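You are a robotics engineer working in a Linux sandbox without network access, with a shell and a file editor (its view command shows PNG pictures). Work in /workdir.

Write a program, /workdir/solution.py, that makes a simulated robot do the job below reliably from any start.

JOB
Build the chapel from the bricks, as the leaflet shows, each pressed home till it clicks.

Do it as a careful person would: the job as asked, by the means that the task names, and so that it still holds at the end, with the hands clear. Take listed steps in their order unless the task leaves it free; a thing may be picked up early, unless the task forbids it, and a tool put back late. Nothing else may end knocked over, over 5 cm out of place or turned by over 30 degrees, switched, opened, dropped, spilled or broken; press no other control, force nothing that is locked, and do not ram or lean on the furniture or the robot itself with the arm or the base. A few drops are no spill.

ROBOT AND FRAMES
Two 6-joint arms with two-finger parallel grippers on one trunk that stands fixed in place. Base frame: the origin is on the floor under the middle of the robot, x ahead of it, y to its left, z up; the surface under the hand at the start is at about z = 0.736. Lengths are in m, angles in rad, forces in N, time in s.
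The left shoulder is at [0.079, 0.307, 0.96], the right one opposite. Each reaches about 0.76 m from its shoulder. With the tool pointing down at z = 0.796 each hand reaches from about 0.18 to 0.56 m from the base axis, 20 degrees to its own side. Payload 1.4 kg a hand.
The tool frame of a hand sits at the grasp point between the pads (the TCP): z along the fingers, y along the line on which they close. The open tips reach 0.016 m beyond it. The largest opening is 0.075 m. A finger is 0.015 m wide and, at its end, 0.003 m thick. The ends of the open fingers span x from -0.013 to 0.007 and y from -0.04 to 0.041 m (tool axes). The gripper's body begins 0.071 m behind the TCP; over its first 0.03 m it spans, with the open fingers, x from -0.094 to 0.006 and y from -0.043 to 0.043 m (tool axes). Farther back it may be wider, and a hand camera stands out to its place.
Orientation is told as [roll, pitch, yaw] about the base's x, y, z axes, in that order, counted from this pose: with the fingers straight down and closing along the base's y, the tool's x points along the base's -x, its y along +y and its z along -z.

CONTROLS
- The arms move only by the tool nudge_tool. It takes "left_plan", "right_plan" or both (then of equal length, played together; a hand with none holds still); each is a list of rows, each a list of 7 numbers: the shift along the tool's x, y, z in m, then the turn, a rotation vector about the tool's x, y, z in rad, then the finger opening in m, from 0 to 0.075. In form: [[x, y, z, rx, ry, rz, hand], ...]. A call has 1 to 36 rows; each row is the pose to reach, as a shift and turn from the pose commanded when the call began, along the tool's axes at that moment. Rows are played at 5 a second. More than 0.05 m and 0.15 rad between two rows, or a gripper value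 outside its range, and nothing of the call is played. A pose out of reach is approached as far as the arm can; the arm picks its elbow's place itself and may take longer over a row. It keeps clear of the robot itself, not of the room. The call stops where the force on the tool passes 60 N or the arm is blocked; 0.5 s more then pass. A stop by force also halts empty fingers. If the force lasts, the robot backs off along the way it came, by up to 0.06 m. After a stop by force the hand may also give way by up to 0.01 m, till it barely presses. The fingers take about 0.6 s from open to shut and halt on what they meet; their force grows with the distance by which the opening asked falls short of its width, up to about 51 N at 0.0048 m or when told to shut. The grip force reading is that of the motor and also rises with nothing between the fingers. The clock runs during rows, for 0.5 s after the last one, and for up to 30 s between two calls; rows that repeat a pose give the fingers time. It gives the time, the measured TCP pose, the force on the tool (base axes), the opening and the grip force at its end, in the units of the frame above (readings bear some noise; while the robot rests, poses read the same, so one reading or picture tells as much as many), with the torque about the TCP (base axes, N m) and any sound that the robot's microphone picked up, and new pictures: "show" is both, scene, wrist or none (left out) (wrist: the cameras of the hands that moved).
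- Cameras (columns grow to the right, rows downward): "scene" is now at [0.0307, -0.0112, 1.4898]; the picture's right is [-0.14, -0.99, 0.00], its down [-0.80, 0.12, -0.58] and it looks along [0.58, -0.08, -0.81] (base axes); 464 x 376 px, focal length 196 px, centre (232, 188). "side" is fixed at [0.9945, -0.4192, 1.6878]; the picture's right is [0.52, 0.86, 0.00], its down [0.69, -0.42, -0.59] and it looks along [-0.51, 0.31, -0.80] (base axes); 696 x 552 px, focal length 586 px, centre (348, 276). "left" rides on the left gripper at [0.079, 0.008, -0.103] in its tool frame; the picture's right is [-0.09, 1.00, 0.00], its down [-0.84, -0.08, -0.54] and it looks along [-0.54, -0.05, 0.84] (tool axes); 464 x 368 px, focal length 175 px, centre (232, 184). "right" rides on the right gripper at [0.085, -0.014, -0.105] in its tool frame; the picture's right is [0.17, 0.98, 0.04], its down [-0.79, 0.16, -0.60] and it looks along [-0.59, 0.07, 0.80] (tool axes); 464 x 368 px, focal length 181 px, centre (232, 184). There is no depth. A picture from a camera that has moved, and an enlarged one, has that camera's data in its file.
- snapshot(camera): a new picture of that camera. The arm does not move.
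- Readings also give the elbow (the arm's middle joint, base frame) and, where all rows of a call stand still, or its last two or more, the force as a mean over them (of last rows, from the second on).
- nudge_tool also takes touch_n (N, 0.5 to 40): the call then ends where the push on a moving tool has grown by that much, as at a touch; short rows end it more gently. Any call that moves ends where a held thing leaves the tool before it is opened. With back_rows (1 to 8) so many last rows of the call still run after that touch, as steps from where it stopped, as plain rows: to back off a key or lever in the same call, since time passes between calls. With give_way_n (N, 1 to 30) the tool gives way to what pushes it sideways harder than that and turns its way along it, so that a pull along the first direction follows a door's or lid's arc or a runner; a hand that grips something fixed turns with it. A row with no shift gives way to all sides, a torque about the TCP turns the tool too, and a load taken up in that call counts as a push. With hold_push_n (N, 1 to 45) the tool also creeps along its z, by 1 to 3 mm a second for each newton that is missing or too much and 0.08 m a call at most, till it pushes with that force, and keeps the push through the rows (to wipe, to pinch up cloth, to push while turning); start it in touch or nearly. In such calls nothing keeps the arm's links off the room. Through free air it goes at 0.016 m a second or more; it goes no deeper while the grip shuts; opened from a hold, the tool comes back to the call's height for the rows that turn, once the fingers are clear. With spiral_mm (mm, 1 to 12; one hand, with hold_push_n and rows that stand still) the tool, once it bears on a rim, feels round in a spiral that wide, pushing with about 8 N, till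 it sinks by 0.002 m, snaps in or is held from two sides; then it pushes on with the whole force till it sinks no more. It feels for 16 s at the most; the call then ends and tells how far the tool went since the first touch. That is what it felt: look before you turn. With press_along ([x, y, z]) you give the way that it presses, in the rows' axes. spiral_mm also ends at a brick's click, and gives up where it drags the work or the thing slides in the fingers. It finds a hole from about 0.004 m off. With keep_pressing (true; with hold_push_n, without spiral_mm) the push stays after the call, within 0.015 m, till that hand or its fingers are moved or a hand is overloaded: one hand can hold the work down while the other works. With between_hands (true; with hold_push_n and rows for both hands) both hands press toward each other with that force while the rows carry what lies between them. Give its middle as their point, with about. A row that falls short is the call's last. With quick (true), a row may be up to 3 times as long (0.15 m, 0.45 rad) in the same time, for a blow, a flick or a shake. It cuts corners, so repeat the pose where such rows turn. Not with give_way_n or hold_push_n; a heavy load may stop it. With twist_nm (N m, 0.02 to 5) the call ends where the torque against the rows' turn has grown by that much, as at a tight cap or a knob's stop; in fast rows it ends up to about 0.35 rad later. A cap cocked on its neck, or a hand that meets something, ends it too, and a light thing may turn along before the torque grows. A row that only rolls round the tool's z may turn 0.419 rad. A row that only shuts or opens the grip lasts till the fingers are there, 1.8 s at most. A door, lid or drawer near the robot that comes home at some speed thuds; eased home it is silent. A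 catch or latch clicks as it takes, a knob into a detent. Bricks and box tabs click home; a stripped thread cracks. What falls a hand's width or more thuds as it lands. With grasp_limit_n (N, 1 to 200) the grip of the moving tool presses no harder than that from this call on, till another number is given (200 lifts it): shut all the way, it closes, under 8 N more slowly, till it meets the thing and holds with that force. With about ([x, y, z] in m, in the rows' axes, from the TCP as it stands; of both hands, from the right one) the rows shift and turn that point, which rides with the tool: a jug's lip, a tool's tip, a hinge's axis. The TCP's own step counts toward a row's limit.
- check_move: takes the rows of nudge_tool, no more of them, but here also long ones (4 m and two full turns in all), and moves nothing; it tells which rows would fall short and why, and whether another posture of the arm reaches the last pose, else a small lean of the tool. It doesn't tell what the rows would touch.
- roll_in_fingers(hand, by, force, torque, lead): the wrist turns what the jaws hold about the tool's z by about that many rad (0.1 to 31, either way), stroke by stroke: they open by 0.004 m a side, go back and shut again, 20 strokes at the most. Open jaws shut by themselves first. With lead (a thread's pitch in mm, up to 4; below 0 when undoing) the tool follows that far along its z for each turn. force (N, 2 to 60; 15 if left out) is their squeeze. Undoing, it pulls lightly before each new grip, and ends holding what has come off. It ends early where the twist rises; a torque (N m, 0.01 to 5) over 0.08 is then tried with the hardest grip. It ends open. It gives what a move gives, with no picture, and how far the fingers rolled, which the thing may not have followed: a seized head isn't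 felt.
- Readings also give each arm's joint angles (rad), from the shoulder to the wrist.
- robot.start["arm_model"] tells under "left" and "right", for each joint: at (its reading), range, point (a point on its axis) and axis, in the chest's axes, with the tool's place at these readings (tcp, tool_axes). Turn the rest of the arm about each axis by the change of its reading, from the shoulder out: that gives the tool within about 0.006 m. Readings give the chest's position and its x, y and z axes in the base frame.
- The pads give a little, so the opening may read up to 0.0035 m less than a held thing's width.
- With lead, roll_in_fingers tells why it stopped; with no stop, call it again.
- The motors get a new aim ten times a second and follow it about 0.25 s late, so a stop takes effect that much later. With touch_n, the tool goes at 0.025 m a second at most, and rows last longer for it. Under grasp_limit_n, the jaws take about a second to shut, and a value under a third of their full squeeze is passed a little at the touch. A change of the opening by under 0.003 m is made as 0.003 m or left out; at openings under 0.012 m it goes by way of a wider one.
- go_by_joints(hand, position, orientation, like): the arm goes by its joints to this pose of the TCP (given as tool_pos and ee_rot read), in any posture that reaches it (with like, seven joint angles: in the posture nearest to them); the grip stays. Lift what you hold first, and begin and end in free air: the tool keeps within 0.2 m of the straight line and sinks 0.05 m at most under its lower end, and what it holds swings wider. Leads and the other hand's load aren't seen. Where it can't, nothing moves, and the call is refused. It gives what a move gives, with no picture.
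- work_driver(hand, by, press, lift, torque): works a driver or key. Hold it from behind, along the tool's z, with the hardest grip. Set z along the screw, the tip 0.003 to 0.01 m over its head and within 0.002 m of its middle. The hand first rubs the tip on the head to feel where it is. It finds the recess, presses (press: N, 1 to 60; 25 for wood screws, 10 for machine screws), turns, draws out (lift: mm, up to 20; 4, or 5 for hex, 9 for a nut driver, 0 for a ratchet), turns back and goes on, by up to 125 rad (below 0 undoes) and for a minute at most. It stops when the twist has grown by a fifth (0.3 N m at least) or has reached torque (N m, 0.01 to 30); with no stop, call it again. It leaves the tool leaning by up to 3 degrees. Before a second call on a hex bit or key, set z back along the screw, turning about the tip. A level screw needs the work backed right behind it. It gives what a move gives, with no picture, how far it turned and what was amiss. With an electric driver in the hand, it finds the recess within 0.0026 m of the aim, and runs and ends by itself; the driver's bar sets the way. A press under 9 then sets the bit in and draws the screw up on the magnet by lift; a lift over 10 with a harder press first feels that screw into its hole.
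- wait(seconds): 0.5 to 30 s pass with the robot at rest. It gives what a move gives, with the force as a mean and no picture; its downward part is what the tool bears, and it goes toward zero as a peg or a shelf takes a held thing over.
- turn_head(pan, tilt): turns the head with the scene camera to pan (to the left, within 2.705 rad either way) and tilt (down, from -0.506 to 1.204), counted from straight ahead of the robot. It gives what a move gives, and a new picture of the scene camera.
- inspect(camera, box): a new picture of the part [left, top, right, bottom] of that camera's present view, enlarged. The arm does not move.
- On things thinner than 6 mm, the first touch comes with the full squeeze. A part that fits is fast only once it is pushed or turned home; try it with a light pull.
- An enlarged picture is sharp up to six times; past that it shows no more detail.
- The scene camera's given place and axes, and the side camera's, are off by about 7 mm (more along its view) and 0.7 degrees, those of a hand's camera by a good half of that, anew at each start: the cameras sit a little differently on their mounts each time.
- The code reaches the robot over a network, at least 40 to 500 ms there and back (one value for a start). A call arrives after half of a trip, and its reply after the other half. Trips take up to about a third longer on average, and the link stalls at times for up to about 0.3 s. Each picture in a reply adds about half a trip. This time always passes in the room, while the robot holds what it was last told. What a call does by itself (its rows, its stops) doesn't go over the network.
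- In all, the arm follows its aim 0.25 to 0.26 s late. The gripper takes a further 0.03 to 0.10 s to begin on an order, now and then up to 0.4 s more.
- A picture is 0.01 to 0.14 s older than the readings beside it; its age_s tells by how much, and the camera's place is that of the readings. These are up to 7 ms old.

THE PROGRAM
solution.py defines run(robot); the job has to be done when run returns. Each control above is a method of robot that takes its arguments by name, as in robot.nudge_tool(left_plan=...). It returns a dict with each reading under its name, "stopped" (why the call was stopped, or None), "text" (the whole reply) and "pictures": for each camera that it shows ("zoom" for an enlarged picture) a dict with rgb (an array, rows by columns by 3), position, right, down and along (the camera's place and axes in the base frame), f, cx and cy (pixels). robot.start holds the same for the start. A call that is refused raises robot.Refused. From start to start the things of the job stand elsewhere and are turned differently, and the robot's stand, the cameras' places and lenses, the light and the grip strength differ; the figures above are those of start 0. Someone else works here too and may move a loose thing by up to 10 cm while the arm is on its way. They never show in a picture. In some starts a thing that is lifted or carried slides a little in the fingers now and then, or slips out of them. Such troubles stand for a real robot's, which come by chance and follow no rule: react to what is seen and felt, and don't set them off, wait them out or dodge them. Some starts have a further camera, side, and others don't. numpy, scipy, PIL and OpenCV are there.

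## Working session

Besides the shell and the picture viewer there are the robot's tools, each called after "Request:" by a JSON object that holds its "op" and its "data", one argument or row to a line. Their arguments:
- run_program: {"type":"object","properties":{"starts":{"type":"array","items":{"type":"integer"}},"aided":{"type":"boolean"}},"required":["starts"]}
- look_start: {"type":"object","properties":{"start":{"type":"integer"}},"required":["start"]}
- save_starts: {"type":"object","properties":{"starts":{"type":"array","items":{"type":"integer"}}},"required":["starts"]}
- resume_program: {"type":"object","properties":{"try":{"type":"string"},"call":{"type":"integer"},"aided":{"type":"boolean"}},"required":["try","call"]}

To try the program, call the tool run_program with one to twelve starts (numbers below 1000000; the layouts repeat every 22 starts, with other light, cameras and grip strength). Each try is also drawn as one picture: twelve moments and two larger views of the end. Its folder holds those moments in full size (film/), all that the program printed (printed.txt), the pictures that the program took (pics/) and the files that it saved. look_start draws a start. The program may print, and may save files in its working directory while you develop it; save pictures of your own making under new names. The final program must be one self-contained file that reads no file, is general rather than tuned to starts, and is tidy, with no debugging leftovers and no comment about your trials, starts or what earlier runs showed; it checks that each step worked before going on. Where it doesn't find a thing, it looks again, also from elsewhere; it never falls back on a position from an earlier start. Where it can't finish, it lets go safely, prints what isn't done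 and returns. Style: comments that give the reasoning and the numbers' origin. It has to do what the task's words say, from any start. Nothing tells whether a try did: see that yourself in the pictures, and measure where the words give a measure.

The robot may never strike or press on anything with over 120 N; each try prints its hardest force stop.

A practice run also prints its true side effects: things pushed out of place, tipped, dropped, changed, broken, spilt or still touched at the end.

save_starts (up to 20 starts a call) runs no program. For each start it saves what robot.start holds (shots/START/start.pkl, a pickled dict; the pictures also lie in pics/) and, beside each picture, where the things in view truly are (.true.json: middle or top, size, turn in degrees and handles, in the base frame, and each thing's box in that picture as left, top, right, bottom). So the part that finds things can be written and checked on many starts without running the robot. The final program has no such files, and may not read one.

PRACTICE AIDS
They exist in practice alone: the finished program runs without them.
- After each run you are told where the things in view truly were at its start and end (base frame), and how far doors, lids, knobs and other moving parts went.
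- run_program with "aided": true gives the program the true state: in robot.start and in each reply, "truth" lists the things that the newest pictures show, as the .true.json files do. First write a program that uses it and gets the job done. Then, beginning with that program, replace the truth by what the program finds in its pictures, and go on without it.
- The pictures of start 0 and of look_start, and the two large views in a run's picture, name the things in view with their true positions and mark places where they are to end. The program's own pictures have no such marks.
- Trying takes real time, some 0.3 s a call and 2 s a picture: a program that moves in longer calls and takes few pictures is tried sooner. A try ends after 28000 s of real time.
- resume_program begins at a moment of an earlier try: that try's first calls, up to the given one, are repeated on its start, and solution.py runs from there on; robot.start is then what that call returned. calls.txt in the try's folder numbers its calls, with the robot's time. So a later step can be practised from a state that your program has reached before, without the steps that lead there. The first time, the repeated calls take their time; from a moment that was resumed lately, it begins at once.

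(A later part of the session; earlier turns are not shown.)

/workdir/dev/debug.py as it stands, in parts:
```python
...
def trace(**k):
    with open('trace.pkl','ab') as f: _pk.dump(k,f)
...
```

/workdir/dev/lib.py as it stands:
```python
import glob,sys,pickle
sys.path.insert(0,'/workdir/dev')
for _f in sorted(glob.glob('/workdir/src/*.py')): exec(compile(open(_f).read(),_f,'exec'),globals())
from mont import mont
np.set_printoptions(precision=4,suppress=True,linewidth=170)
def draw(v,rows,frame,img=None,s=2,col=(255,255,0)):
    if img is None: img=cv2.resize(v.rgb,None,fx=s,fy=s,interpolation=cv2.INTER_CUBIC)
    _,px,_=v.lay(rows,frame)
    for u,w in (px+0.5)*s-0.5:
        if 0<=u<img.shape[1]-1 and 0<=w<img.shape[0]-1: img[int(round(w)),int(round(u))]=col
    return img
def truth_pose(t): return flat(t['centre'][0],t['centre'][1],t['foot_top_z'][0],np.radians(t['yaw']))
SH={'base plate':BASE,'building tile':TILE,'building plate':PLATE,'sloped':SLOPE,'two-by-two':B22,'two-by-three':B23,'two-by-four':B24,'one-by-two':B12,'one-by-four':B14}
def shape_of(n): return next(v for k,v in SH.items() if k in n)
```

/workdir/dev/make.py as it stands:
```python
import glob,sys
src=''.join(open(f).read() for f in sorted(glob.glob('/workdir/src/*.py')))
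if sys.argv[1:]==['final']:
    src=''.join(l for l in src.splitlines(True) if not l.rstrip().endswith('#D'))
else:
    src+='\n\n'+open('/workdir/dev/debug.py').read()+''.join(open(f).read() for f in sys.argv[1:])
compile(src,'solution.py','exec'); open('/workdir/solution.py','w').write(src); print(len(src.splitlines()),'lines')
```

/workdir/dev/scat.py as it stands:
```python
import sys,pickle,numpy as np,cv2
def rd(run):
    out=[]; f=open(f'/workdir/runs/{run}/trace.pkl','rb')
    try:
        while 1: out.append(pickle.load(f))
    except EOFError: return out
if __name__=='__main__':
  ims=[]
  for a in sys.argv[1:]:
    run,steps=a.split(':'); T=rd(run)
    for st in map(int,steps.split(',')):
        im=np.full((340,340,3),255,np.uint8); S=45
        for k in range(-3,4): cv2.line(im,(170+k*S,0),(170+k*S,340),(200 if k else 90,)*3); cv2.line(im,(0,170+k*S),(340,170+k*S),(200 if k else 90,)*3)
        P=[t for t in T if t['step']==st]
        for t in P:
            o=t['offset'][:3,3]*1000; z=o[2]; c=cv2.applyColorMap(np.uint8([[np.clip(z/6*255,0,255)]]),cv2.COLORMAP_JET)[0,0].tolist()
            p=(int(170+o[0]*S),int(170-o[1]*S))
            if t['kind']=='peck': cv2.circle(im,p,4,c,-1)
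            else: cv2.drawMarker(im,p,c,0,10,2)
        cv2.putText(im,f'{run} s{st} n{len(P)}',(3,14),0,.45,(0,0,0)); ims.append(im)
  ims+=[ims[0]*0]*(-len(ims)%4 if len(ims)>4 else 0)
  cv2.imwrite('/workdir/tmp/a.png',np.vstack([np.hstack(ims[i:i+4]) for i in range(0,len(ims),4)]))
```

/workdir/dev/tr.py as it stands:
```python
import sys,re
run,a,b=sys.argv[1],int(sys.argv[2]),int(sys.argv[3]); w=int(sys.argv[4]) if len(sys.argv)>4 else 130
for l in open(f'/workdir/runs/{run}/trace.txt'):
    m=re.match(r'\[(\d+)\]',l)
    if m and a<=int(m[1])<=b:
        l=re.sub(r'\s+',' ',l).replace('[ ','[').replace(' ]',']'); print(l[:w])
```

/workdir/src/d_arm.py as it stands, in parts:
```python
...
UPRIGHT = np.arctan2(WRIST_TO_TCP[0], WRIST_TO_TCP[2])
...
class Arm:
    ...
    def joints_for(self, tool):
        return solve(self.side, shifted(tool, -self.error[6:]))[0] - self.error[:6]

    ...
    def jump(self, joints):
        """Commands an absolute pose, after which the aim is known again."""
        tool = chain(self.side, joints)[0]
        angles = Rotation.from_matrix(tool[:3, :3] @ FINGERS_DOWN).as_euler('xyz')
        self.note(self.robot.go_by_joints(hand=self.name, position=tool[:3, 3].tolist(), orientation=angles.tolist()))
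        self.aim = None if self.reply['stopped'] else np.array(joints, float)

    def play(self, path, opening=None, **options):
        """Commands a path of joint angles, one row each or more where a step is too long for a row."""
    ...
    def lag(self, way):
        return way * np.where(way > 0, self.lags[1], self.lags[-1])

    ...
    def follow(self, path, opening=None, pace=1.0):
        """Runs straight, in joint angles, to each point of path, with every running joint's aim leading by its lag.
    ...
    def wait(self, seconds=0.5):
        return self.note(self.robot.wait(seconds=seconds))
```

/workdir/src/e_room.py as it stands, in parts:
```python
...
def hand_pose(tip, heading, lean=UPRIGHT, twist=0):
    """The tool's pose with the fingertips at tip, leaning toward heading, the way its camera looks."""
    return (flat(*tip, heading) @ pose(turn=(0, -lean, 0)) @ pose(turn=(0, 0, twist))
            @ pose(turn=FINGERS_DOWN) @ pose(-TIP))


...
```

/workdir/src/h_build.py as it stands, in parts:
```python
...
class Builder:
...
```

View /workdir/tmp/a.png

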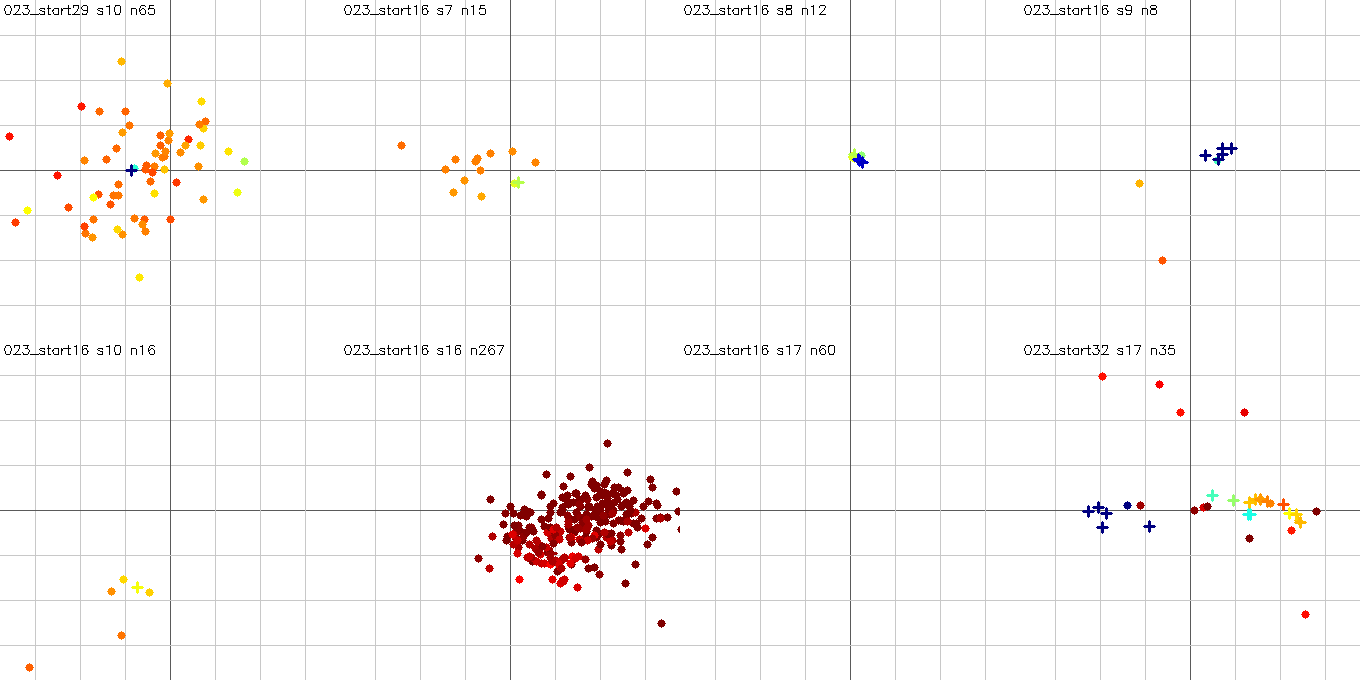

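```bash
cd /workdir; cat > dev/presses.py <<'E'
import sys; sys.path.insert(0,'/workdir/dev')
from scat import *
for run in sys.argv[1:]:
    T=rd(run); print('==',run)
    for st in range(18):
        P=[t for t in T if t['step']==st]
        if not P: continue
        k=max(i for i,t in enumerate(P) if t['kind']=='peck')
        rest=[t['offset'][2,3]*1000 for t in P[:k] if t['kind']=='peck']
        o=P[-1]['offset'][:3,3]*1000
        print(st,P[0]['arm'][0],'n',len(rest)+1,'rest %.1f'%(np.median(rest) if rest else np.nan),'| %.1f'%(P[k]['offset'][2,3]*1000),' '.join('%d:%.1f%s'%(t['force'],t['offset'][2,3]*1000,'*'*t['clicks']) for t in P[k+1:]),'| xy %.1f %.1f'%tuple(o[:2]))
E
python3 dev/presses.py 023_start16 023_start8 023_start32 023_start29 023_start36
```

```text
== 023_start16
0 r n 4 rest 3.3 | 1.6 14:-0.5* | xy 0.6 0.1
1 r n 7 rest 3.9 | 0.4 14:0.1 21:0.0 29:-0.2 37:-0.1 46:-0.2 | xy 0.1 -1.0
2 l n 24 rest 4.3 | 3.1 14:3.0 21:0.2 29:0.3 37:0.2 46:0.3 | xy 0.3 -0.1
3 r n 8 rest 4.1 | 2.6 14:2.2 21:-0.4* | xy 0.7 0.0
4 l n 42 rest 3.7 | 1.9 14:-0.4* | xy 0.4 0.5
5 r n 4 rest 4.5 | 3.0 14:0.2* | xy 0.2 -0.5
6 r n 6 rest 3.4 | 2.1 14:-1.3* | xy 1.6 -0.1
7 r n 14 rest 4.5 | 3.6 14:3.3* | xy 0.2 -0.3
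8 r n 8 rest 3.6 | 3.1 14:3.3 21:0.6 29:0.6 37:0.4* | xy 0.3 0.2
9 r n 3 rest 4.5 | 2.7 14:-0.6 21:-0.1 29:-0.4 37:-0.6 46:-0.8 | xy 0.9 0.5
10 l n 15 rest 5.0 | 4.0 14:3.7* | xy -0.7 -1.7
11 r n 9 rest 4.2 | 2.4 14:2.3 21:-0.8 29:-0.6 37:-0.9* | xy 1.1 -0.2
12 r n 3 rest 4.8 | 1.6 14:1.5* | xy -1.4 -0.1
13 r n 8 rest 4.7 | 3.2 14:0.4* | xy 0.2 0.2
14 r n 2 rest 4.4 | 1.1 14:1.1* | xy 0.2 -0.0
15 r n 5 rest 4.4 | 4.6 14:4.3* | xy 0.1 -0.8
16 r n 266 rest 6.1 | 5.9 14:5.9* | xy 0.9 -1.0
17 r n 60 rest -21.9 | -21.4  | xy 7.4 -10.2
== 023_start8
0 r n 2 rest 3.4 | -0.7 14:-0.7* | xy 0.1 -0.8
1 r n 2 rest 3.9 | -0.1 14:-0.3 21:-0.4 29:-0.3 37:-0.3 46:-0.4* | xy 1.0 0.1
2 l n 6 rest 4.3 | 0.1 14:0.1 21:0.0 29:-0.1 37:0.1 46:-0.2* | xy 0.4 0.0
3 l n 4 rest 4.3 | -0.1 14:0.0 21:-0.1* | xy 0.3 0.0
4 r n 1 rest nan | 4.2 14:4.2* | xy -3.2 -1.1
5 r n 4 rest 4.5 | 1.0 14:0.9 21:0.6 29:0.9 37:0.9 46:0.6 | xy -0.2 0.1
6 r n 9 rest 4.2 | 2.7 14:-0.4* | xy 1.0 -0.0
7 l n 4 rest 4.7 | 4.4 14:4.5* | xy 0.8 0.0
8 r n 5 rest 4.6 | 3.3 14:3.1 21:0.5 29:0.5 37:0.4* | xy -0.2 -0.4
9 l n 4 rest 4.2 | 3.1 14:3.2 21:3.0 29:3.0 37:2.9 46:-0.2* | xy 0.3 -0.5
10 r n 2 rest 4.6 | 0.6 14:0.5** | xy 0.3 0.2
11 l n 2 rest 3.9 | 3.2 14:0.5 21:0.3 29:0.4 37:0.3 46:0.3 | xy -0.1 -0.0
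12 l n 2 rest 5.0 | 0.9 14:0.8 21:0.8 29:0.9 37:0.7 46:0.7* | xy 0.1 0.3
13 r n 10 rest 4.6 | 0.3 14:0.3 21:0.3 29:0.3 37:-0.1* | xy 1.0 -0.1
14 r n 13 rest 4.9 | 0.6 14:0.4 21:0.2 29:0.4 37:0.3 46:1.2 | xy -0.5 -0.2
15 r n 15 rest 4.6 | -0.2 14:-0.1 21:-0.1 29:-0.1 37:-0.3 46:-0.4 | xy 2.0 0.1
16 r n 8 rest 4.8 | 0.8 14:0.9* | xy -0.1 0.1
17 r n 4 rest 5.4 | 0.2 14:-0.1 21:0.2 29:0.2 37:0.2* | xy 1.6 0.2
== 023_start32
0 r n 3 rest 3.4 | 2.2 14:-0.6* | xy 0.7 0.3
1 r n 3 rest 3.8 | 0.9 14:-0.3 21:-0.3 29:-0.4 37:-0.4 46:-0.4* | xy 1.1 0.1
2 r n 4 rest 4.9 | 3.0 14:2.8 21:0.6 29:0.7 37:0.5 46:0.1* | xy -0.4 0.2
3 l n 3 rest 4.5 | 3.4 14:3.1 21:0.2* | xy -0.2 0.0
4 r n 11 rest 4.6 | 0.2 14:0.2 21:0.2 29:0.2 37:0.2 46:0.1 | xy -0.0 -1.1
5 l n 5 rest 4.0 | 2.4 14:2.4 21:-0.1* | xy -0.5 0.0
6 r n 8 rest 4.1 | 2.8 14:2.6 21:-0.3 29:-0.3 37:-0.4 46:-0.5* | xy 1.3 0.2
7 l n 3 rest 4.4 | 3.2 14:3.1 21:2.8 29:-0.0* | xy 0.2 -0.3
8 l n 7 rest 3.4 | 3.3 14:3.3 21:3.2 29:2.9 37:0.2* | xy -0.1 -0.2
9 r n 4 rest 4.4 | 2.8 14:0.3* | xy -0.1 0.5
10 r n 8 rest 3.9 | 3.0 14:2.8 21:2.4 29:0.1* | xy 0.1 0.2
11 r n 8 rest 3.9 | 1.9 14:1.9 21:-0.5 29:-0.6 37:-0.5 46:-0.4 | xy 1.2 0.0
12 l n 6 rest 4.3 | 3.0 14:0.6* | xy -0.9 0.2
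13 r n 5 rest 4.6 | 3.3 14:0.4* | xy -0.1 0.6
14 r n 5 rest 4.0 | 2.2 14:1.9* | xy -1.8 0.3
15 l n 9 rest 4.6 | 0.8 14:0.1* | xy 0.7 0.2
16 r n 5 rest 5.0 | 1.5 14:1.7* | xy -1.1 -1.3
17 l n 18 rest 5.2 | -0.0 14:-0.5 21:-1.1 29:-1.6 37:-0.7 46:-0.1* | xy -0.9 -0.4
== 023_start29
0 l n 4 rest 4.3 | 2.8 14:0.1* | xy -0.2 0.1
1 r n 15 rest 5.9 | 0.4 14:-0.3* | xy 0.8 0.1
2 r n 8 rest 4.7 | 3.1 14:2.9 21:0.4 29:0.5 37:0.3 46:0.2* | xy -0.2 0.1
3 r n 8 rest 3.9 | 2.5 14:-0.4* | xy 0.7 0.1
4 l n 11 rest 3.7 | 2.3 14:-1.0 21:-0.8 29:-0.8 37:-0.6* | xy 0.2 -0.9
5 r n 4 rest 4.4 | 0.6 14:0.5 21:0.6 29:0.6 37:0.6 46:0.0* | xy 0.5 -0.1
6 l n 6 rest 5.0 | 3.6 14:1.1 21:1.0 29:0.8 37:0.7 46:0.4* | xy -0.1 -0.2
7 l n 6 rest 4.6 | 3.4 14:3.3 21:0.4* | xy -0.6 0.1
8 l n 2 rest 4.8 | 3.7 14:3.6 21:3.1 29:0.5* | xy -0.2 0.1
9 l n 7 rest 4.2 | 0.2 14:0.4* | xy -0.5 0.2
10 l n 64 rest 4.5 | 2.5 14:-0.3* | xy -0.9 -0.0
11 l n 5 rest 3.8 | 6.0  | xy 10.8 -0.2
== 023_start36
0 r n 8 rest 3.5 | 0.6 14:0.4 21:0.2 29:0.2 37:0.2 46:0.1 | xy 0.2 -0.9
1 l n 4 rest 3.6 | -0.1 14:-0.1* | xy 0.0 -0.7
2 r n 4 rest 4.0 | 0.1 14:0.1 21:0.1 29:0.1 37:-0.1* | xy -0.7 0.0
3 r n 3 rest 3.8 | 2.4 14:-0.4* | xy -0.6 -0.1
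4 l n 4 rest 3.6 | -0.2 14:-0.4* | xy -0.4 -1.2
5 l n 7 rest 4.0 | -0.4 14:-0.4* | xy 0.9 -0.0
6 r n 3 rest 3.7 | 2.1 14:-0.8* | xy -1.2 -0.0
7 r n 1 rest nan | 3.2 14:0.5* | xy 0.1 -0.1
8 l n 5 rest 4.1 | 0.1 14:0.2 21:0.1 29:0.0 37:-0.1* | xy -0.7 0.0
9 r n 4 rest 4.6 | 0.3 14:0.3 21:0.3 29:0.3 37:-0.0* | xy 0.5 -0.1
10 r n 3 rest 4.5 | 0.6 14:0.4* | xy 0.1 0.2
11 r n 6 rest 4.0 | 1.3 14:-0.1 21:-0.2 29:-0.6* | xy 0.9 -0.1
12 l n 1 rest nan | 0.5 14:0.5* | xy 0.1 0.1
13 r n 13 rest 4.9 | 0.6 14:0.5* | xy -0.1 -0.6
14 l n 4 rest 3.7 | -0.3 14:-0.1* | xy -0.5 -0.1
15 l n 8 rest 4.6 | -0.7 14:-0.1* | xy 0.5 -0.2
16 l n 17 rest 9.3 | 33.4  | xy 5.5 3.7
```

```bash
cd /workdir; for s in 8 16 32 36; do grep -E " top .*True" runs/023_start$s/trace.txt | cut -c1-50; done; python3 dev/tr.py 023_start8 183 189;  python3 dev/tr.py 023_start16 280 284; python3 dev/tr.py 023_start16 351 357; python3 dev/tr.py 023_start16 418 424;  python3 dev/show.py 0.75 023_start8:186,187,189,194 023_start16:281,282,284,290,354,355,422,424
```

```text
[165]   top 8 [-0.1, 1.2, 8.5] True [-0.22 -0.79 2
[242]   top 21 [0.2, 0.3, 25.8] True [12.59  3.77 
[299]   top 8 [0.5, -0.9, 11.3] True [-0.57  1.62 
[328]   top 8 [-0.2, -0.5, 10.2] True [-0.63  0.22
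[113]   top 21 [-0.6, 1.3, 24.0] True [ 4.81  4.09
[181]   top 8 [1.1, 0.4, 7.9] True [-1.58  1.14 20
[123]   top 21 [-0.2, -0.6, 24.7] True [ 3.25  2.1
[225]   top 37 [1.1, -0.5, 39.3] True [6.41 7.54 9
[063]   top 21 [0.3, 0.6, 22.7] True [4.25 1.8  3.
[183] hover [4.4 0.2 36.6 -0.5 0.6 -0.2] q 0.85 0.88 moved [-5.2 1.2 0.1] tilt [0.39 0.42] 
[184] peck 0 123456 [-1.24 2.97 4.75 0.13 -0.21 -0.09] [6.18 2.82] q 0.85 0.91 moved [0.8 -2.9 0.2] 0 
[185] peck 1 1234 [-0.02 0.29 4.41 0.13 -0.02 0.32] [4.45 0.28] q 0.83 0.91 moved [-0.1 0.1 0.1] 0 
[186] peck 2 1234 [-1.3 1.05 4.65 0.16 -0.19 0.06] [5.95 0.91] q 0.86 0.92 moved [0. -0.2 0.1] 0 
[187] peck 3 1234 [0.76 0.09 4.44 0.18 0.11 0.41] [3.75 0.17] q 0.84 0.91 moved [0.4 -0. -0.1] 1 
[188] press 14 [0.79 0.04 4.46 0.13 0.12 0.39] [3.74 0.12] q 0.85 0.91 moved [-0.1 0. 0.] [-0.1, 0.7, 17.8] 1 None 
[189] relaxed [0.71 0.08 4.34 0.25 0.22 0.44] [3.7 0.15] q 0.84 0.91 moved [0.1 0. -0.] 
[189] BUILT 8 white 2x4 brick t 903.20 clicked True 
[189] take right white 2x4 brick [503.77 -179.23] lean 14.82 t 864.40 
[189] sight white 2x4 brick 0.93 [-2.2 0.1 -1.4 -0.4 0.2 -0.2] 
[280] peck 11 1234 [0.57 0.18 4.49 0.71 -0.63 0.07] [5.02 0.16] q 0.89 0.93 moved [-0.5 -0.5 -0.] 0 
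[281] peck 12 1234 [-1.44 0. 4.51 0.78 -0.59 -0.24] [3.18 0.06] q 0.89 0.93 moved [0.4 0.6 0.] 0 
[282] peck 13 1234 [0.1 -0.31 3.58 0.51 -0.32 -0.48] [3.66 0.31] q 0.89 0.93 moved [-0.1 -0.1 0.4] 1 
[283] press 14 [0.18 -0.29 3.32 0.49 -0.36 -0.45] [3.49 0.29] q 0.89 0.93 moved [-0. -0. -0.] [-0.2, 0.1, 16.6] 1 None 
[284] relaxed [0.16 -0.3 3.32 0.56 -0.34 -0.46] [3.46 0.31] q 0.89 0.93 moved [0. 0. 0.] 
[284] BUILT 8 white 2x4 brick t 1297.50 clicked True 
[284] take right white 2x4 brick [244.3 -145.04] lean 14.82 t 1297.50 
[284] crept 0.88 
[284] sight white 2x4 brick 0.91 [-3.7 2.7 -4.1 -0.2 0.3 0.7] 
[351] peck 10 1234 [-3.13 -3.51 4.7 0.53 1. 0.62] [1.92 3.69] q 0.82 0.90 moved [0.9 -0.2 -0.] 0 
[352] peck 11 123456 [-1.24 -4.07 4.42 -0.24 0.12 -0.79] [3.58 4.16] q 0.82 0.90 moved [-0.4 1. -0.1] 0 
[353] peck 12 1234 [-0.46 -1.83 4.03 0.42 -0.01 -0.58] [3.74 1.86] q 0.83 0.89 moved [-0.2 0. -0.] 0 
[354] peck 13 1234 [-1.3 -1.81 4.4 -0.01 0.16 -0.79] [3.32 1.91] q 0.83 0.90 moved [0.9 0.9 -0.1] 0 
[355] peck 14 1234 [-1.03 -1.55 4. 0.68 1.24 -0.24] [3.14 1.63] q 0.84 0.89 moved [-0.4 0.3 0.] 1 
[355] TEXT nudge_tool heard: pop 
[356] press 14 [-0.73 -1.72 3.71 1.13 0.12 -0.61] [3.14 1.77] q 0.83 0.90 moved [-0.2 -0.1 0.1] [0.4, -0.9, 19.5] 1 None 
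[357] relaxed [-1.46 -1.59 3.6 2.98 -0.76 -0.29] [2.37 1.66] q 0.84 0.92 moved [0.5 0. 0.2] 
[357] BUILT 11 red 2x3 sloped brick t 1557.00 clicked True 
[357] take right red 2x3 sloped brick [263.34 -46.86] lean 14.82 t 1461.50 
[357] sight red 2x3 sloped brick 0.92 [-0.4 2.8 -1.8 -0.1 -0.3 0.3] 
[418] peck 0 123456 [0.96 -1.26 4.83 -0.95 0.35 0.72] [3.99 1.3] q 0.92 0.90 moved [0.3 -0. -0.2] 0 
[419] peck 1 1234 [1.68 0.68 4.54 -1.09 0.14 0.5] [2.95 0.62] q 0.93 0.91 moved [-0.2 -0.7 0.1] 0 
[420] peck 2 1234 [0.27 -0.66 3.93 -0.03 0.43 0.92] [3.71 0.67] q 0.92 0.90 moved [0.7 -0.1 -0.2] 0 
[421] peck 3 234 [0.36 -0.64 4.35 -0.14 0.4 0.43] [4.04 0.65] q 0.92 0.90 moved [-0.1 0.2 0.1] 0 
[422] peck 4 1234 [0.34 -0.96 4.63 -0.61 -0.06 0.82] [4.35 0.97] q 0.92 0.90 moved [-0.2 0.1 0.] 1 
[423] press 14 [0.07 -0.8 4.33 -0.41 -0.13 0.68] [4.3 0.81] q 0.92 0.90 moved [0.1 -0.1 0.] [-0.6, -1.6, 16.7] 1 None 
[424] relaxed [0.24 -0.74 4.65 -0.24 0.08 0.5] [4.45 0.75] q 0.92 0.91 moved [-0.1 0. 0.1] 
[424] BUILT 16 yellow 1x2 brick t 1815.10 clicked True 
[424] take right yellow 1x4 brick [521.02 -456.62] lean 14.82 t 1815.10 
[424] sight yellow 1x4 brick 0.95 [-1.2 3.3 -2. 1.1 0.3 -0.2] 
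```

View /workdir/tmp/a.png

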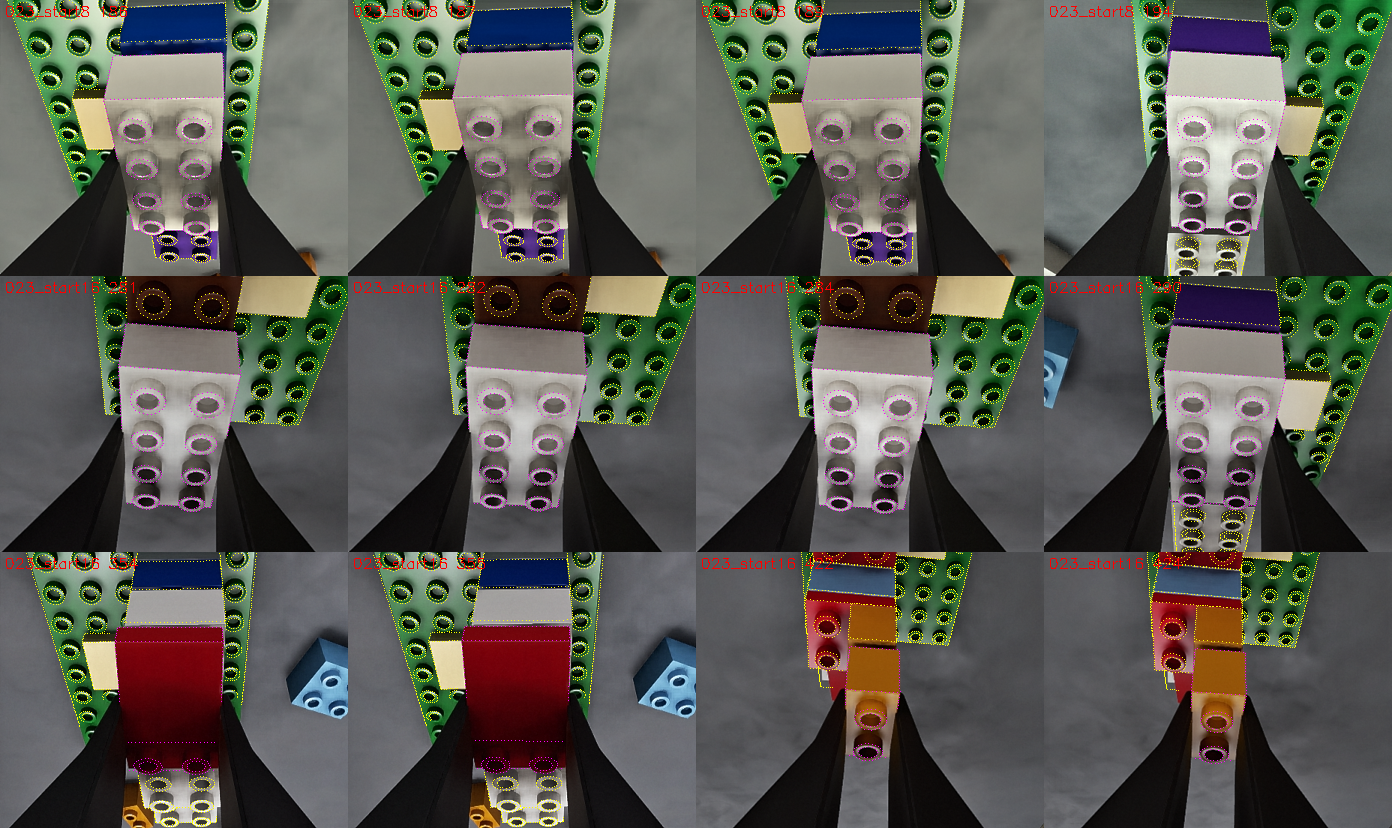

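```bash
cd /workdir; grep -h "heard" runs/02[123]*/trace.txt | cut -c1-80 | sort | uniq -c | head; python3 dev/tr.py 023_start16 117 137 105 | grep -v crept; python3 dev/show.py 0.75 023_start16:120,122,140,142
```

```text
      1 [118]     TEXT nudge_tool heard: pop
      1 [179]     TEXT nudge_tool heard: pop
      1 [235]     TEXT nudge_tool heard: pop
      1 [243]     TEXT nudge_tool heard: pop
      1 [355]     TEXT nudge_tool heard: pop
      1 [409]     TEXT nudge_tool heard: pop
      1 [430]     TEXT nudge_tool heard: pop
      1 [511]     TEXT nudge_tool heard: pop
      1 [517]     TEXT nudge_tool heard: pop
      1 [717]     TEXT nudge_tool heard: pop
[117] miss 0.24 5.79 -5.11 
[117] sight grey 2x3 brick 0.90 [0.1 0.2 0.2 0.4 -0.5 -0.] 
[118] miss 0.86 5.23 -4.24 
[118] sight grey 2x3 brick 0.91 [0.2 -0.2 -0.2 0.2 -0.4 -0.2] 
[119] miss 0.79 3.27 -2.20 
[119] sight grey 2x3 brick 0.91 [-0.2 0.1 -0.2 0.3 -0.4 0.1] 
[120] miss 1.18 4.30 -2.82 
[120] sight grey 2x3 brick 0.90 [0. 0. 0.2 0.4 -0.4 0.] 
[121] miss 1.55 2.43 -2.49 
[121] sight grey 2x3 brick 0.89 [0.1 -0.1 -0.1 0.2 -0.5 -0.1] 
[122] miss 0.67 -1.03 2.06 
[122] width 30.40 
[122] hold 0.89 [-0.6 0.1 1.9 0.4 0.8 -0.1] 
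[123] hover [-20.4 -1. 25.5 -1. 2.9 0.2] q 0.90 0.89 moved [4. -7.8 -0.3] tilt [-0.17 -0.04] 
[124] peck 0 123456 [-13.81 -9.43 4.49 -0.73 0.41 -0.94] [-7.17 10.61] q 0.90 0.92 moved [-0.3 0. -0.1] 0
[125] peck 1 12346 [-18.61 -10.97 8.18 -0.72 0.54 1.05] [-8.2 11.96] q 0.89 0.69 moved [11.6 5.3 -1.] 0 
[126] peck 2 1234 [-2.22 -7.65 3.89 -0.1 -0.57 -0.69] [2.4 7.79] q 0.89 0.92 moved [-3. 2.4 0.7] 0 
[127] peck 3 1234 [-11.11 -8.12 7.44 0.3 -0.33 0.42] [-2.2 8.67] q 0.90 0.68 moved [9.1 6. -0.6] 0 
[128] peck 4 1234 [-3.03 -5.25 3.91 -0.01 -0.52 -0.28] [1.5 5.46] q 0.90 0.92 moved [-0.6 3.3 0.3] 0 
[129] peck 5 1234 [-13.57 -8.72 7.86 0.36 -0.22 0.85] [-4.48 9.43] q 0.90 0.68 moved [11.4 7.7 -0.9] 0 
[130] peck 6 1234 [-0. -3.55 3.74 0.16 -0.59 -0.06] [4.01 3.54] q 0.90 0.92 moved [-2.7 1.7 0.3] 0 
[131] peck 7 1234 [-0.04 -3.61 4.07 -0.45 -0.16 -0.04] [4.35 3.6] q 0.90 0.92 moved [-1.9 2.2 0.2] 0 
[132] peck 8 1234 [-7.28 -0.59 4.37 -0.59 0.35 0.69] [-2.63 1.18] q 0.89 0.91 moved [2.1 -0.6 -0.3] 0 
[133] peck 9 1234 [-7.08 -0.55 4.36 -0.24 0.42 0.43] [-2.52 1.14] q 0.90 0.91 moved [1.1 0.1 -0.1] 0 
[134] peck 10 1234 [-6.89 -0.27 4.07 0.05 0.07 0.06] [-2.79 0.86] q 0.89 0.91 moved [2.3 0.4 0.] 0 
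[135] peck 11 1234 [-6.51 -0.75 4.42 -0.15 0.56 -1.04] [-2.2 1.43] q 0.90 0.91 moved [4.6 -0.1 0.2] 0 
[136] peck 12 12346 [-2.84 -4.43 4.33 -0.15 0.5 -0.24] [1.8 4.66] q 0.89 0.91 moved [2.9 3.3 -0.] 0 
[137] peck 13 1234 [-6.22 -4.57 4.78 0.78 -0.84 0.42] [-1.17 4.94] q 0.90 0.68 moved [6.9 4.1 -0.6] 0 
```

View /workdir/tmp/a.png

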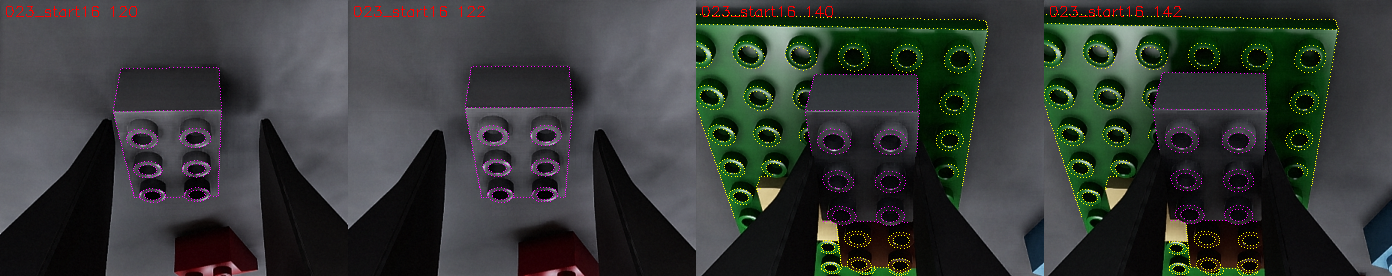

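```bash
cd /workdir; cat > dev/exp4.py <<'E'

def _run(robot):
    b=Builder(robot)
    for h in b.hands: h.jump(h.joints_for(h.home))
    for h in b.hands:
        for k,(x,y,z,hd,lean) in enumerate(((0.36,0.3,0.88,0,UPRIGHT),(0.36,0.0,0.88,-1.57,UPRIGHT),(0.38,-0.05,0.95,-1.57,UPRIGHT),(0.68,0.35,0.86,0,0.75))):
            end=h.joints_for(hand_pose((x,y*h.side,z),hd*h.side,lean))
            h.follow([end])
            for rep in range(4):
                way=np.array([1,1,1,-1,1,1])*(1 if rep%2 else -1)
                start=end-way*0.05
                path=[start+h.lag(-way)]*2+[end+(start-end)*s+h.lag(way) for s in (0.8,0.6,0.4,0.27,0.15,0.05,0,0)]
                h.play(path); a=(h.aim-h.joints)*way; h.wait(1); 
                trace(arm=h.name,k=k,way=way,lag=a,late=(h.aim-h.joints)*way,joints=h.joints)
        h.follow([h.joints_for(h.home)])
E
python3 dev/make.py dev/exp4.py
```

```text
2046 lines
```

Request:
{"op": "run_program", "data": {
  "starts": [16,29,8,5],
  "aided": true
}}

```text
start 16: the program ran to its end; ended at 191 s after 79 calls; force stops 0; side effects: none; picture: runs/024_start16/film.png
truly, at the start (base frame, m): green base plate middle [0.344, -0.069, 0.75], turned -118.0 degrees; beige two-by-two building tile middle [0.411, -0.429, 0.748], turned 11.0 degrees; brown two-by-two brick middle [0.343, -0.379, 0.756], turned -3.0 degrees; grey two-by-three brick middle [0.522, -0.183, 0.756], turned -160.0 degrees; grey two-by-three brick middle [0.447, 0.12, 0.756], turned -123.0 degrees; blue two-by-three brick middle [0.476, 0.006, 0.756], turned -95.0 degrees; brown two-by-two brick middle [0.792, 0.353, 0.756], turned -149.0 degrees; purple two-by-three brick middle [0.548, -0.095, 0.756], turned -122.0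 degrees; white two-by-four brick middle [0.335, 0.089, 0.756], turned -108.0 degrees; white two-by-four brick middle [0.661, 0.046, 0.756], turned -76.0 degrees; red two-by-three sloped brick middle [0.552, 0.088, 0.756], turned 83.0 degrees; white two-by-two brick middle [0.506, -0.283, 0.756], turned -140.0 degrees; red two-by-three sloped brick middle [0.564, 0.01, 0.756], turned 86.0 degrees; light blue two-by-two brick middle [0.476, -0.13, 0.756], turned 152.0 degrees; red two-by-two building plate middle [0.438, -0.183, 0.75], turned 68.0 degrees; yellow one-by-two brick middle [0.603, -0.045, 0.756], turned 126.0 degrees
truly, at the end (base frame, m): green base plate middle [0.344, -0.069, 0.75], turned -118.0 degrees; beige two-by-two building tile middle [0.411, -0.429, 0.748], turned 11.0 degrees; brown two-by-two brick middle [0.343, -0.379, 0.756], turned -3.0 degrees; grey two-by-three brick middle [0.522, -0.183, 0.756], turned -160.0 degrees; grey two-by-three brick middle [0.447, 0.12, 0.756], turned -123.0 degrees; blue two-by-three brick middle [0.476, 0.006, 0.756], turned -95.0 degrees; brown two-by-two brick middle [0.792, 0.353, 0.756], turned -149.0 degrees; purple two-by-three brick middle [0.548, -0.095, 0.756], turned -122.0 degrees; white two-by-four brick middle [0.335, 0.089, 0.756], turned -108.0 degrees; white two-by-four brick middle [0.661, 0.046, 0.756], turned -76.0 degrees; red two-by-three sloped brick middle [0.552, 0.088, 0.756], turned 83.0 degrees; white two-by-two brick middle [0.506, -0.283, 0.756], turned -140.0 degrees; red two-by-three sloped brick middle [0.564, 0.01, 0.756], turned 86.0 degrees; light blue two-by-two brick middle [0.476, -0.13, 0.756], turned 152.0 degrees; red two-by-two building plate middle [0.438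, -0.183, 0.75], turned 68.0 degrees; yellow one-by-two brick middle [0.603, -0.045, 0.756], turned 126.0 degrees

start 29: the program ran to its end; ended at 176 s after 79 calls; force stops 0; side effects: none; picture: runs/024_start29/film.png
truly, at the start (base frame, m): green base plate middle [0.498, 0.095, 0.754], turned 74.0 degrees; beige two-by-two building tile middle [0.607, 0.054, 0.752], turned 153.0 degrees; brown two-by-two brick middle [0.304, 0.082, 0.761], turned 84.0 degrees; grey two-by-three brick middle [0.283, -0.264, 0.761], turned -45.0 degrees; grey two-by-three brick middle [0.575, -0.072, 0.761], turned 58.0 degrees; blue two-by-three brick middle [0.574, -0.168, 0.761], turned 22.0 degrees; brown two-by-two brick middle [0.62, 0.343, 0.761], turned -22.0 degrees; purple two-by-three brick middle [0.25, 0.469, 0.761], turned 156.0 degrees; white two-by-four brick middle [0.368, 0.494, 0.761], turned -111.0 degrees; white two-by-four brick middle [0.707, 0.304, 0.761], turned -154.0 degrees; red two-by-three sloped brick middle [0.501, 0.249, 0.761], turned 59.0 degrees; white two-by-two brick middle [0.563, 0.418, 0.761], turned 45.0 degrees; red two-by-three sloped brick middle [0.582, -0.267, 0.761], turned 98.0 degrees; light blue two-by-two brick middle [0.467, -0.116, 0.761], turned 148.0 degrees; red two-by-two building plate middle [0.44, -0.053, 0.754], turned 55.0 degrees; yellow one-by-two brick middle [0.384, 0.164, 0.761], turned 113.0 degrees
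truly, at the end (base frame, m): green base plate middle [0.498, 0.095, 0.754], turned 74.0 degrees; beige two-by-two building tile middle [0.607, 0.054, 0.752], turned 153.0 degrees; brown two-by-two brick middle [0.304, 0.082, 0.761], turned 84.0 degrees; grey two-by-three brick middle [0.283, -0.264, 0.761], turned -45.0 degrees; grey two-by-three brick middle [0.575, -0.072, 0.761], turned 58.0 degrees; blue two-by-three brick middle [0.574, -0.168, 0.761], turned 22.0 degrees; brown two-by-two brick middle [0.62, 0.343, 0.761], turned -22.0 degrees; purple two-by-three brick middle [0.25, 0.469, 0.761], turned 156.0 degrees; white two-by-four brick middle [0.368, 0.494, 0.761], turned -111.0 degrees; white two-by-four brick middle [0.707, 0.304, 0.761], turned -154.0 degrees; red two-by-three sloped brick middle [0.501, 0.249, 0.761], turned 59.0 degrees; white two-by-two brick middle [0.563, 0.418, 0.761], turned 45.0 degrees; red two-by-three sloped brick middle [0.582, -0.267, 0.761], turned 98.0 degrees; light blue two-by-two brick middle [0.467, -0.116, 0.761], turned 148.0 degrees; red two-by-two building plate middle [0.44, -0.053, 0.754], turned 55.0 degrees; yellow one-by-two brick middle [0.384, 0.164, 0.761], turned 113.0 degrees

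start 8: the program ran to its end; ended at 186 s after 79 calls; force stops 0; side effects: none; picture: runs/024_start8/film.png
truly, at the start (base frame, m): green base plate middle [0.536, -0.143, 0.746], turned 99.0 degrees; beige two-by-two building tile middle [0.438, -0.557, 0.744], turned 35.0 degrees; brown two-by-two brick middle [0.526, -0.32, 0.753], turned -56.0 degrees; grey two-by-three brick middle [0.488, 0.279, 0.753], turned -113.0 degrees; grey two-by-three brick middle [0.781, 0.226, 0.753], turned -56.0 degrees; blue two-by-three brick middle [0.396, -0.48, 0.753], turned -67.0 degrees; brown two-by-two brick middle [0.272, -0.27, 0.753], turned 165.0 degrees; purple two-by-three brick middle [0.709, -0.443, 0.753], turned 27.0 degrees; white two-by-four brick middle [0.659, -0.19, 0.753], turned -166.0 degrees; white two-by-four brick middle [0.319, -0.049, 0.753], turned -171.0 degrees; red two-by-three sloped brick middle [0.623, -0.026, 0.753], turned -86.0 degrees; white two-by-two brick middle [0.471, 0.17, 0.753], turned -59.0 degrees; red two-by-three sloped brick middle [0.536, 0.32, 0.753], turned 155.0 degrees; light blue two-by-two brick middle [0.331, 0.011, 0.753], turned -168.0 degrees; red two-by-two building plate middle [0.646, -0.091, 0.746], turned -110.0 degrees; yellow one-by-two brick middle [0.591, -0.543, 0.753], turned 90.0 degrees
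truly, at the end (base frame, m): green base plate middle [0.536, -0.143, 0.746], turned 99.0 degrees; beige two-by-two building tile middle [0.438, -0.557, 0.744], turned 35.0 degrees; brown two-by-two brick middle [0.526, -0.32, 0.753], turned -56.0 degrees; grey two-by-three brick middle [0.488, 0.279, 0.753], turned -113.0 degrees; grey two-by-three brick middle [0.781, 0.226, 0.753], turned -56.0 degrees; blue two-by-three brick middle [0.396, -0.48, 0.753], turned -67.0 degrees; brown two-by-two brick middle [0.272, -0.27, 0.753], turned 165.0 degrees; purple two-by-three brick middle [0.709, -0.443, 0.753], turned 27.0 degrees; white two-by-four brick middle [0.659, -0.19, 0.753], turned -166.0 degrees; white two-by-four brick middle [0.319, -0.049, 0.753], turned -171.0 degrees; red two-by-three sloped brick middle [0.623, -0.026, 0.753], turned -86.0 degrees; white two-by-two brick middle [0.471, 0.17, 0.753], turned -59.0 degrees; red two-by-three sloped brick middle [0.536, 0.32, 0.753], turned 155.0 degrees; light blue two-by-two brick middle [0.331, 0.011, 0.753], turned -168.0 degrees; red two-by-two building plate middle [0.646, -0.091, 0.746], turned -110.0 degrees; yellow one-by-two brick middle [0.591, -0.543, 0.753], turned 90.0 degrees

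start 5: the program ran to its end; ended at 179 s after 79 calls; force stops 0; side effects: none; picture: runs/024_start5/film.png
truly, at the start (base frame, m): green base plate middle [0.462, -0.058, 0.753], turned 164.0 degrees; beige two-by-two building tile middle [0.455, 0.034, 0.751], turned -145.0 degrees; brown two-by-two brick middle [0.341, -0.004, 0.759], turned -136.0 degrees; grey two-by-three brick middle [0.536, 0.115, 0.759], turned 81.0 degrees; grey two-by-three brick middle [0.369, 0.111, 0.759], turned 58.0 degrees; blue two-by-three brick middle [0.44, 0.32, 0.759], turned -65.0 degrees; brown two-by-two brick middle [0.679, -0.088, 0.759], turned -72.0 degrees; purple two-by-three brick middle [0.585, -0.125, 0.759], turned -157.0 degrees; white two-by-four brick middle [0.49, -0.451, 0.759], turned 180.0 degrees; white two-by-four brick middle [0.343, 0.396, 0.759], turned -169.0 degrees; red two-by-three sloped brick middle [0.344, -0.175, 0.759], turned -10.0 degrees; white two-by-two brick middle [0.683, -0.196, 0.759], turned -74.0 degrees; red two-by-three sloped brick middle [0.492, 0.189, 0.759], turned -165.0 degrees; light blue two-by-two brick middle [0.539, -0.202, 0.759], turned -153.0 degrees; red two-by-two building plate middle [0.453, -0.214, 0.753], turned 48.0 degrees; yellow one-by-two brick middle [0.711, 0.412, 0.759], turned 48.0 degrees
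truly, at the end (base frame, m): green base plate middle [0.462, -0.058, 0.753], turned 164.0 degrees; beige two-by-two building tile middle [0.455, 0.034, 0.751], turned -145.0 degrees; brown two-by-two brick middle [0.341, -0.004, 0.759], turned -136.0 degrees; grey two-by-three brick middle [0.536, 0.115, 0.759], turned 81.0 degrees; grey two-by-three brick middle [0.369, 0.111, 0.759], turned 58.0 degrees; blue two-by-three brick middle [0.44, 0.32, 0.759], turned -65.0 degrees; brown two-by-two brick middle [0.679, -0.088, 0.759], turned -72.0 degrees; purple two-by-three brick middle [0.585, -0.125, 0.759], turned -157.0 degrees; white two-by-four brick middle [0.49, -0.451, 0.759], turned 180.0 degrees; white two-by-four brick middle [0.343, 0.396, 0.759], turned -169.0 degrees; red two-by-three sloped brick middle [0.344, -0.175, 0.759], turned -10.0 degrees; white two-by-two brick middle [0.683, -0.196, 0.759], turned -74.0 degrees; red two-by-three sloped brick middle [0.492, 0.189, 0.759], turned -165.0 degrees; light blue two-by-two brick middle [0.539, -0.202, 0.759], turned -153.0 degrees; red two-by-two building plate middle [0.453, -0.214, 0.753], turned 48.0 degrees; yellow one-by-two brick middle [0.711, 0.412, 0.759], turned 48.0 degrees
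```

```bash
cd /workdir; cat > tmp/t21.py <<'E'
import sys; sys.path.insert(0,'dev')
from scat import *
np.set_printoptions(linewidth=200)
for s in (16,29,8,5):
    T=rd(f'024_start{s}')
    for arm in ('left','right'):
        for k in ((1,2,3) if s in(16,29) and arm=='left' else (1,)):
            P=[t for t in T if t['arm']==arm and t['k']==k]
            L=np.array([t['late'] for t in P])*1000; E=np.array([t['lag']-t['late'] for t in P])*1000
            print(s,arm[0],k,'-',L[0::2].mean(0).round().astype(int),'+',L[1::2].mean(0).round().astype(int),'rep',np.abs(L[:2]-L[2:]).max(0).round(1),'creep',np.abs(E).max(0).round(1))
E
python3 tmp/t21.py
```

```text
16 l 1 - [ 6 36 22 22 17 16] + [ 7 23 14 22 18 16] rep [2.  1.  8.8 6.5 5.7 4.3] creep [1.3 2.  3.1 2.9 2.7 1.9]
16 l 2 - [ 8 43 11 17 17 15] + [ 8 28  5 18 19 16] rep [ 0.3  5.6 10.1  7.3  1.6  1.6] creep [0.8 1.5 5.3 2.4 1.8 2.1]
16 l 3 - [ 7 44 14 17 18 16] + [ 8 35  5 16 18 17] rep [1.9 4.6 8.4 3.6 4.6 2. ] creep [0.4 1.6 2.5 2.8 1.9 1.3]
16 r 1 - [ 8 33 17 17 21 13] + [10 22 14 21 24 18] rep [2.3 2.  7.2 4.1 4.4 1.1] creep [1.6 4.7 0.4 0.7 3.3 2.6]
29 l 1 - [ 9 34 21 19 17 11] + [10 24 14 19 18 13] rep [1.1 2.2 5.4 3.6 3.2 1.6] creep [0.8 1.1 1.8 2.1 1.8 2.2]
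29 l 2 - [11 44 -8 10 18 13] + [ 9 29 -9 12 18 13] rep [ 3.1 14.  23.1 11.6  4.   4.8] creep [0.3 1.3 2.7 0.7 0.7 0.2]
29 l 3 - [ 8 45 12 17 15 12] + [10 28  7 19 16 10] rep [1.8 9.5 5.7 4.6 8.2 2.2] creep [0.7 1.3 3.  2.5 2.5 1.2]
29 r 1 - [ 9 36 15 21 17 14] + [ 8 29  9 19 17 15] rep [3.1 8.1 2.8 2.8 7.6 6.4] creep [0.1 8.9 2.1 1.2 1.9 1.6]
8 l 1 - [ 7 33 20 19 21 15] + [10 24 14 17 22 17] rep [2.8 3.1 8.5 8.4 1.  4.3] creep [0.4 5.7 0.9 0.5 0.6 0.4]
8 r 1 - [ 8 42 14 13 18 17] + [ 8 29  6 16 13 14] rep [3.9 8.8 1.1 2.9 2.5 2.3] creep [0.6 2.2 3.  3.9 2.2 0.8]
5 l 1 - [ 6 38 15 18 20 15] + [ 8 29  9 18 23 17] rep [1.3 1.4 6.3 8.4 0.8 0.7] creep [0.4 1.2 2.8 2.3 1.5 0.8]
5 r 1 - [ 7 37 15 16 18 12] + [ 7 19 14 20 18 14] rep [3.1 4.4 8.7 6.1 4.  7.1] creep [ 2.2 10.   2.1  2.2  5.5  4.1]
```

```bash
cd /workdir; grep -H -B1 -A1 "heard: pop" runs/02[123]*/trace.txt | sed -E 's/runs\///; s/\/trace.txt//; s/ +/ /g' | grep -v -E "^--|TEXT" | cut -c1-150
```

```text
022_start36-[235] peck 11 1234 [-16.33 0.37 2.17 0.52 2.45 0.01] [-15.5 0.5] q 0.81 0.74 moved [ 1.1 0. -0. ] 1
022_start36-[235] held 0.92 [-0.9 -0.5 -1.2 -0.8 1.9 0.1]
022_start36-[409] relaxed [-1.68 -0.19 0.34 -0.37 3.23 0.04] [3.01 0.02] q 0.89 0.94 moved [ 0. 0. -0.]
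022_start36-[410] peck 42 1234 [-1.57 -0.28 1.43 -0.78 2.11 0.06] [-0. -0.1] q 0.89 0.94 moved [ 0.9 -0.2 0. ] 2
022_start36-[430] relaxed [-1.26 -0.12 1.01 -0.19 3.2 0.19] [2.68 0.02] q 0.88 0.93 moved [-0. 0. -0.]
022_start36-[431] peck 45 234 [-1.39 -0.16 1.27 -0.2 2.33 0.08] [0.53 0.02] q 0.91 0.93 moved [23.6 -2.4 -0. ] 3
022_start36-[511] relaxed [-1.33 -0.06 0.8 -0.55 3.09 -0.06] [3.1 0.05] q 0.91 0.93 moved [-0. 0. -0.]
022_start36-[512] peck 58 234 [-1.77 -0.14 1.59 -0.29 5.23 0.21] [ 0. -0.04] q 0.75 0.93 moved [-25.4 1.9 0.1] 4
022_start36-[517] relaxed [-1.74 -0.19 0.67 -0.33 3.22 0.18] [3.01 0.1 ] q 0.88 0.92 moved [-0. 0. -0.]
022_start36-[518] peck 59 1234 [-1.78 -0.1 0.92 -0.19 2.33 0.21] [0.51 0.03] q 0.88 0.93 moved [ 2.6 -0.4 0.3] 5
023_start16-[179] press 46 [ 0.26 -0.09 0.29 0.55 -0.26 -0.21] [0.52 0.1 ] q 0.89 0.93 moved [-0. -0. -0.] [-0.9, -0.8, 45.5] 0 None
023_start16-[180] relaxed [ 0.48 -0.11 0.13 0.49 -0.33 -0.26] [0.56 0.13] q 0.89 0.93 moved [-0. -0. -0.]
023_start16-[243] press 14 [ 0.43 0.47 -0.43 0.33 -0.93 0.5 ] [-0.1 0.5] q 0.87 0.95 moved [-0.1 -0.2 0.1] [2.9, -2.7, 20.0] 1 None
023_start16-[244] relaxed [ 0.94 0.53 -0.52 -0.83 -1.01 0.8 ] [0.2 0.6] q 0.87 0.95 moved [-0.2 -0.1 0. ]
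023_start16-[355] peck 14 1234 [-1.03 -1.55 4. 0.68 1.24 -0.24] [3.14 1.63] q 0.84 0.89 moved [-0.4 0.3 0. ] 1
023_start16-[356] press 14 [-0.73 -1.72 3.71 1.13 0.12 -0.61] [3.14 1.77] q 0.83 0.90 moved [-0.2 -0.1 0.1] [0.4, -0.9, 19.5] 1 None
023_start16-[717] peck 14 1234 [ 2.48 -0.89 6. -0.54 0.12 -0.32] [3.68 0.94] q 0.91 0.90 moved [-0.4 -0.2 -0.1] 0
023_start16-[718] peck 15 1234 [ 0.72 -0.82 5.94 -0.27 0.4 -0.25] [5.27 0.83] q 0.91 0.89 moved [-0.1 -0.1 0. ] 0
023_start8-[118] relaxed [ 1.26 0.21 -0.57 0.5 -0.28 0.37] [0.57 0.14] q 0.91 0.93 moved [-0.1 -0.1 -0. ]
023_start8-[118] BUILT 2 brown 2x2 brick t 590.80 clicked True
```

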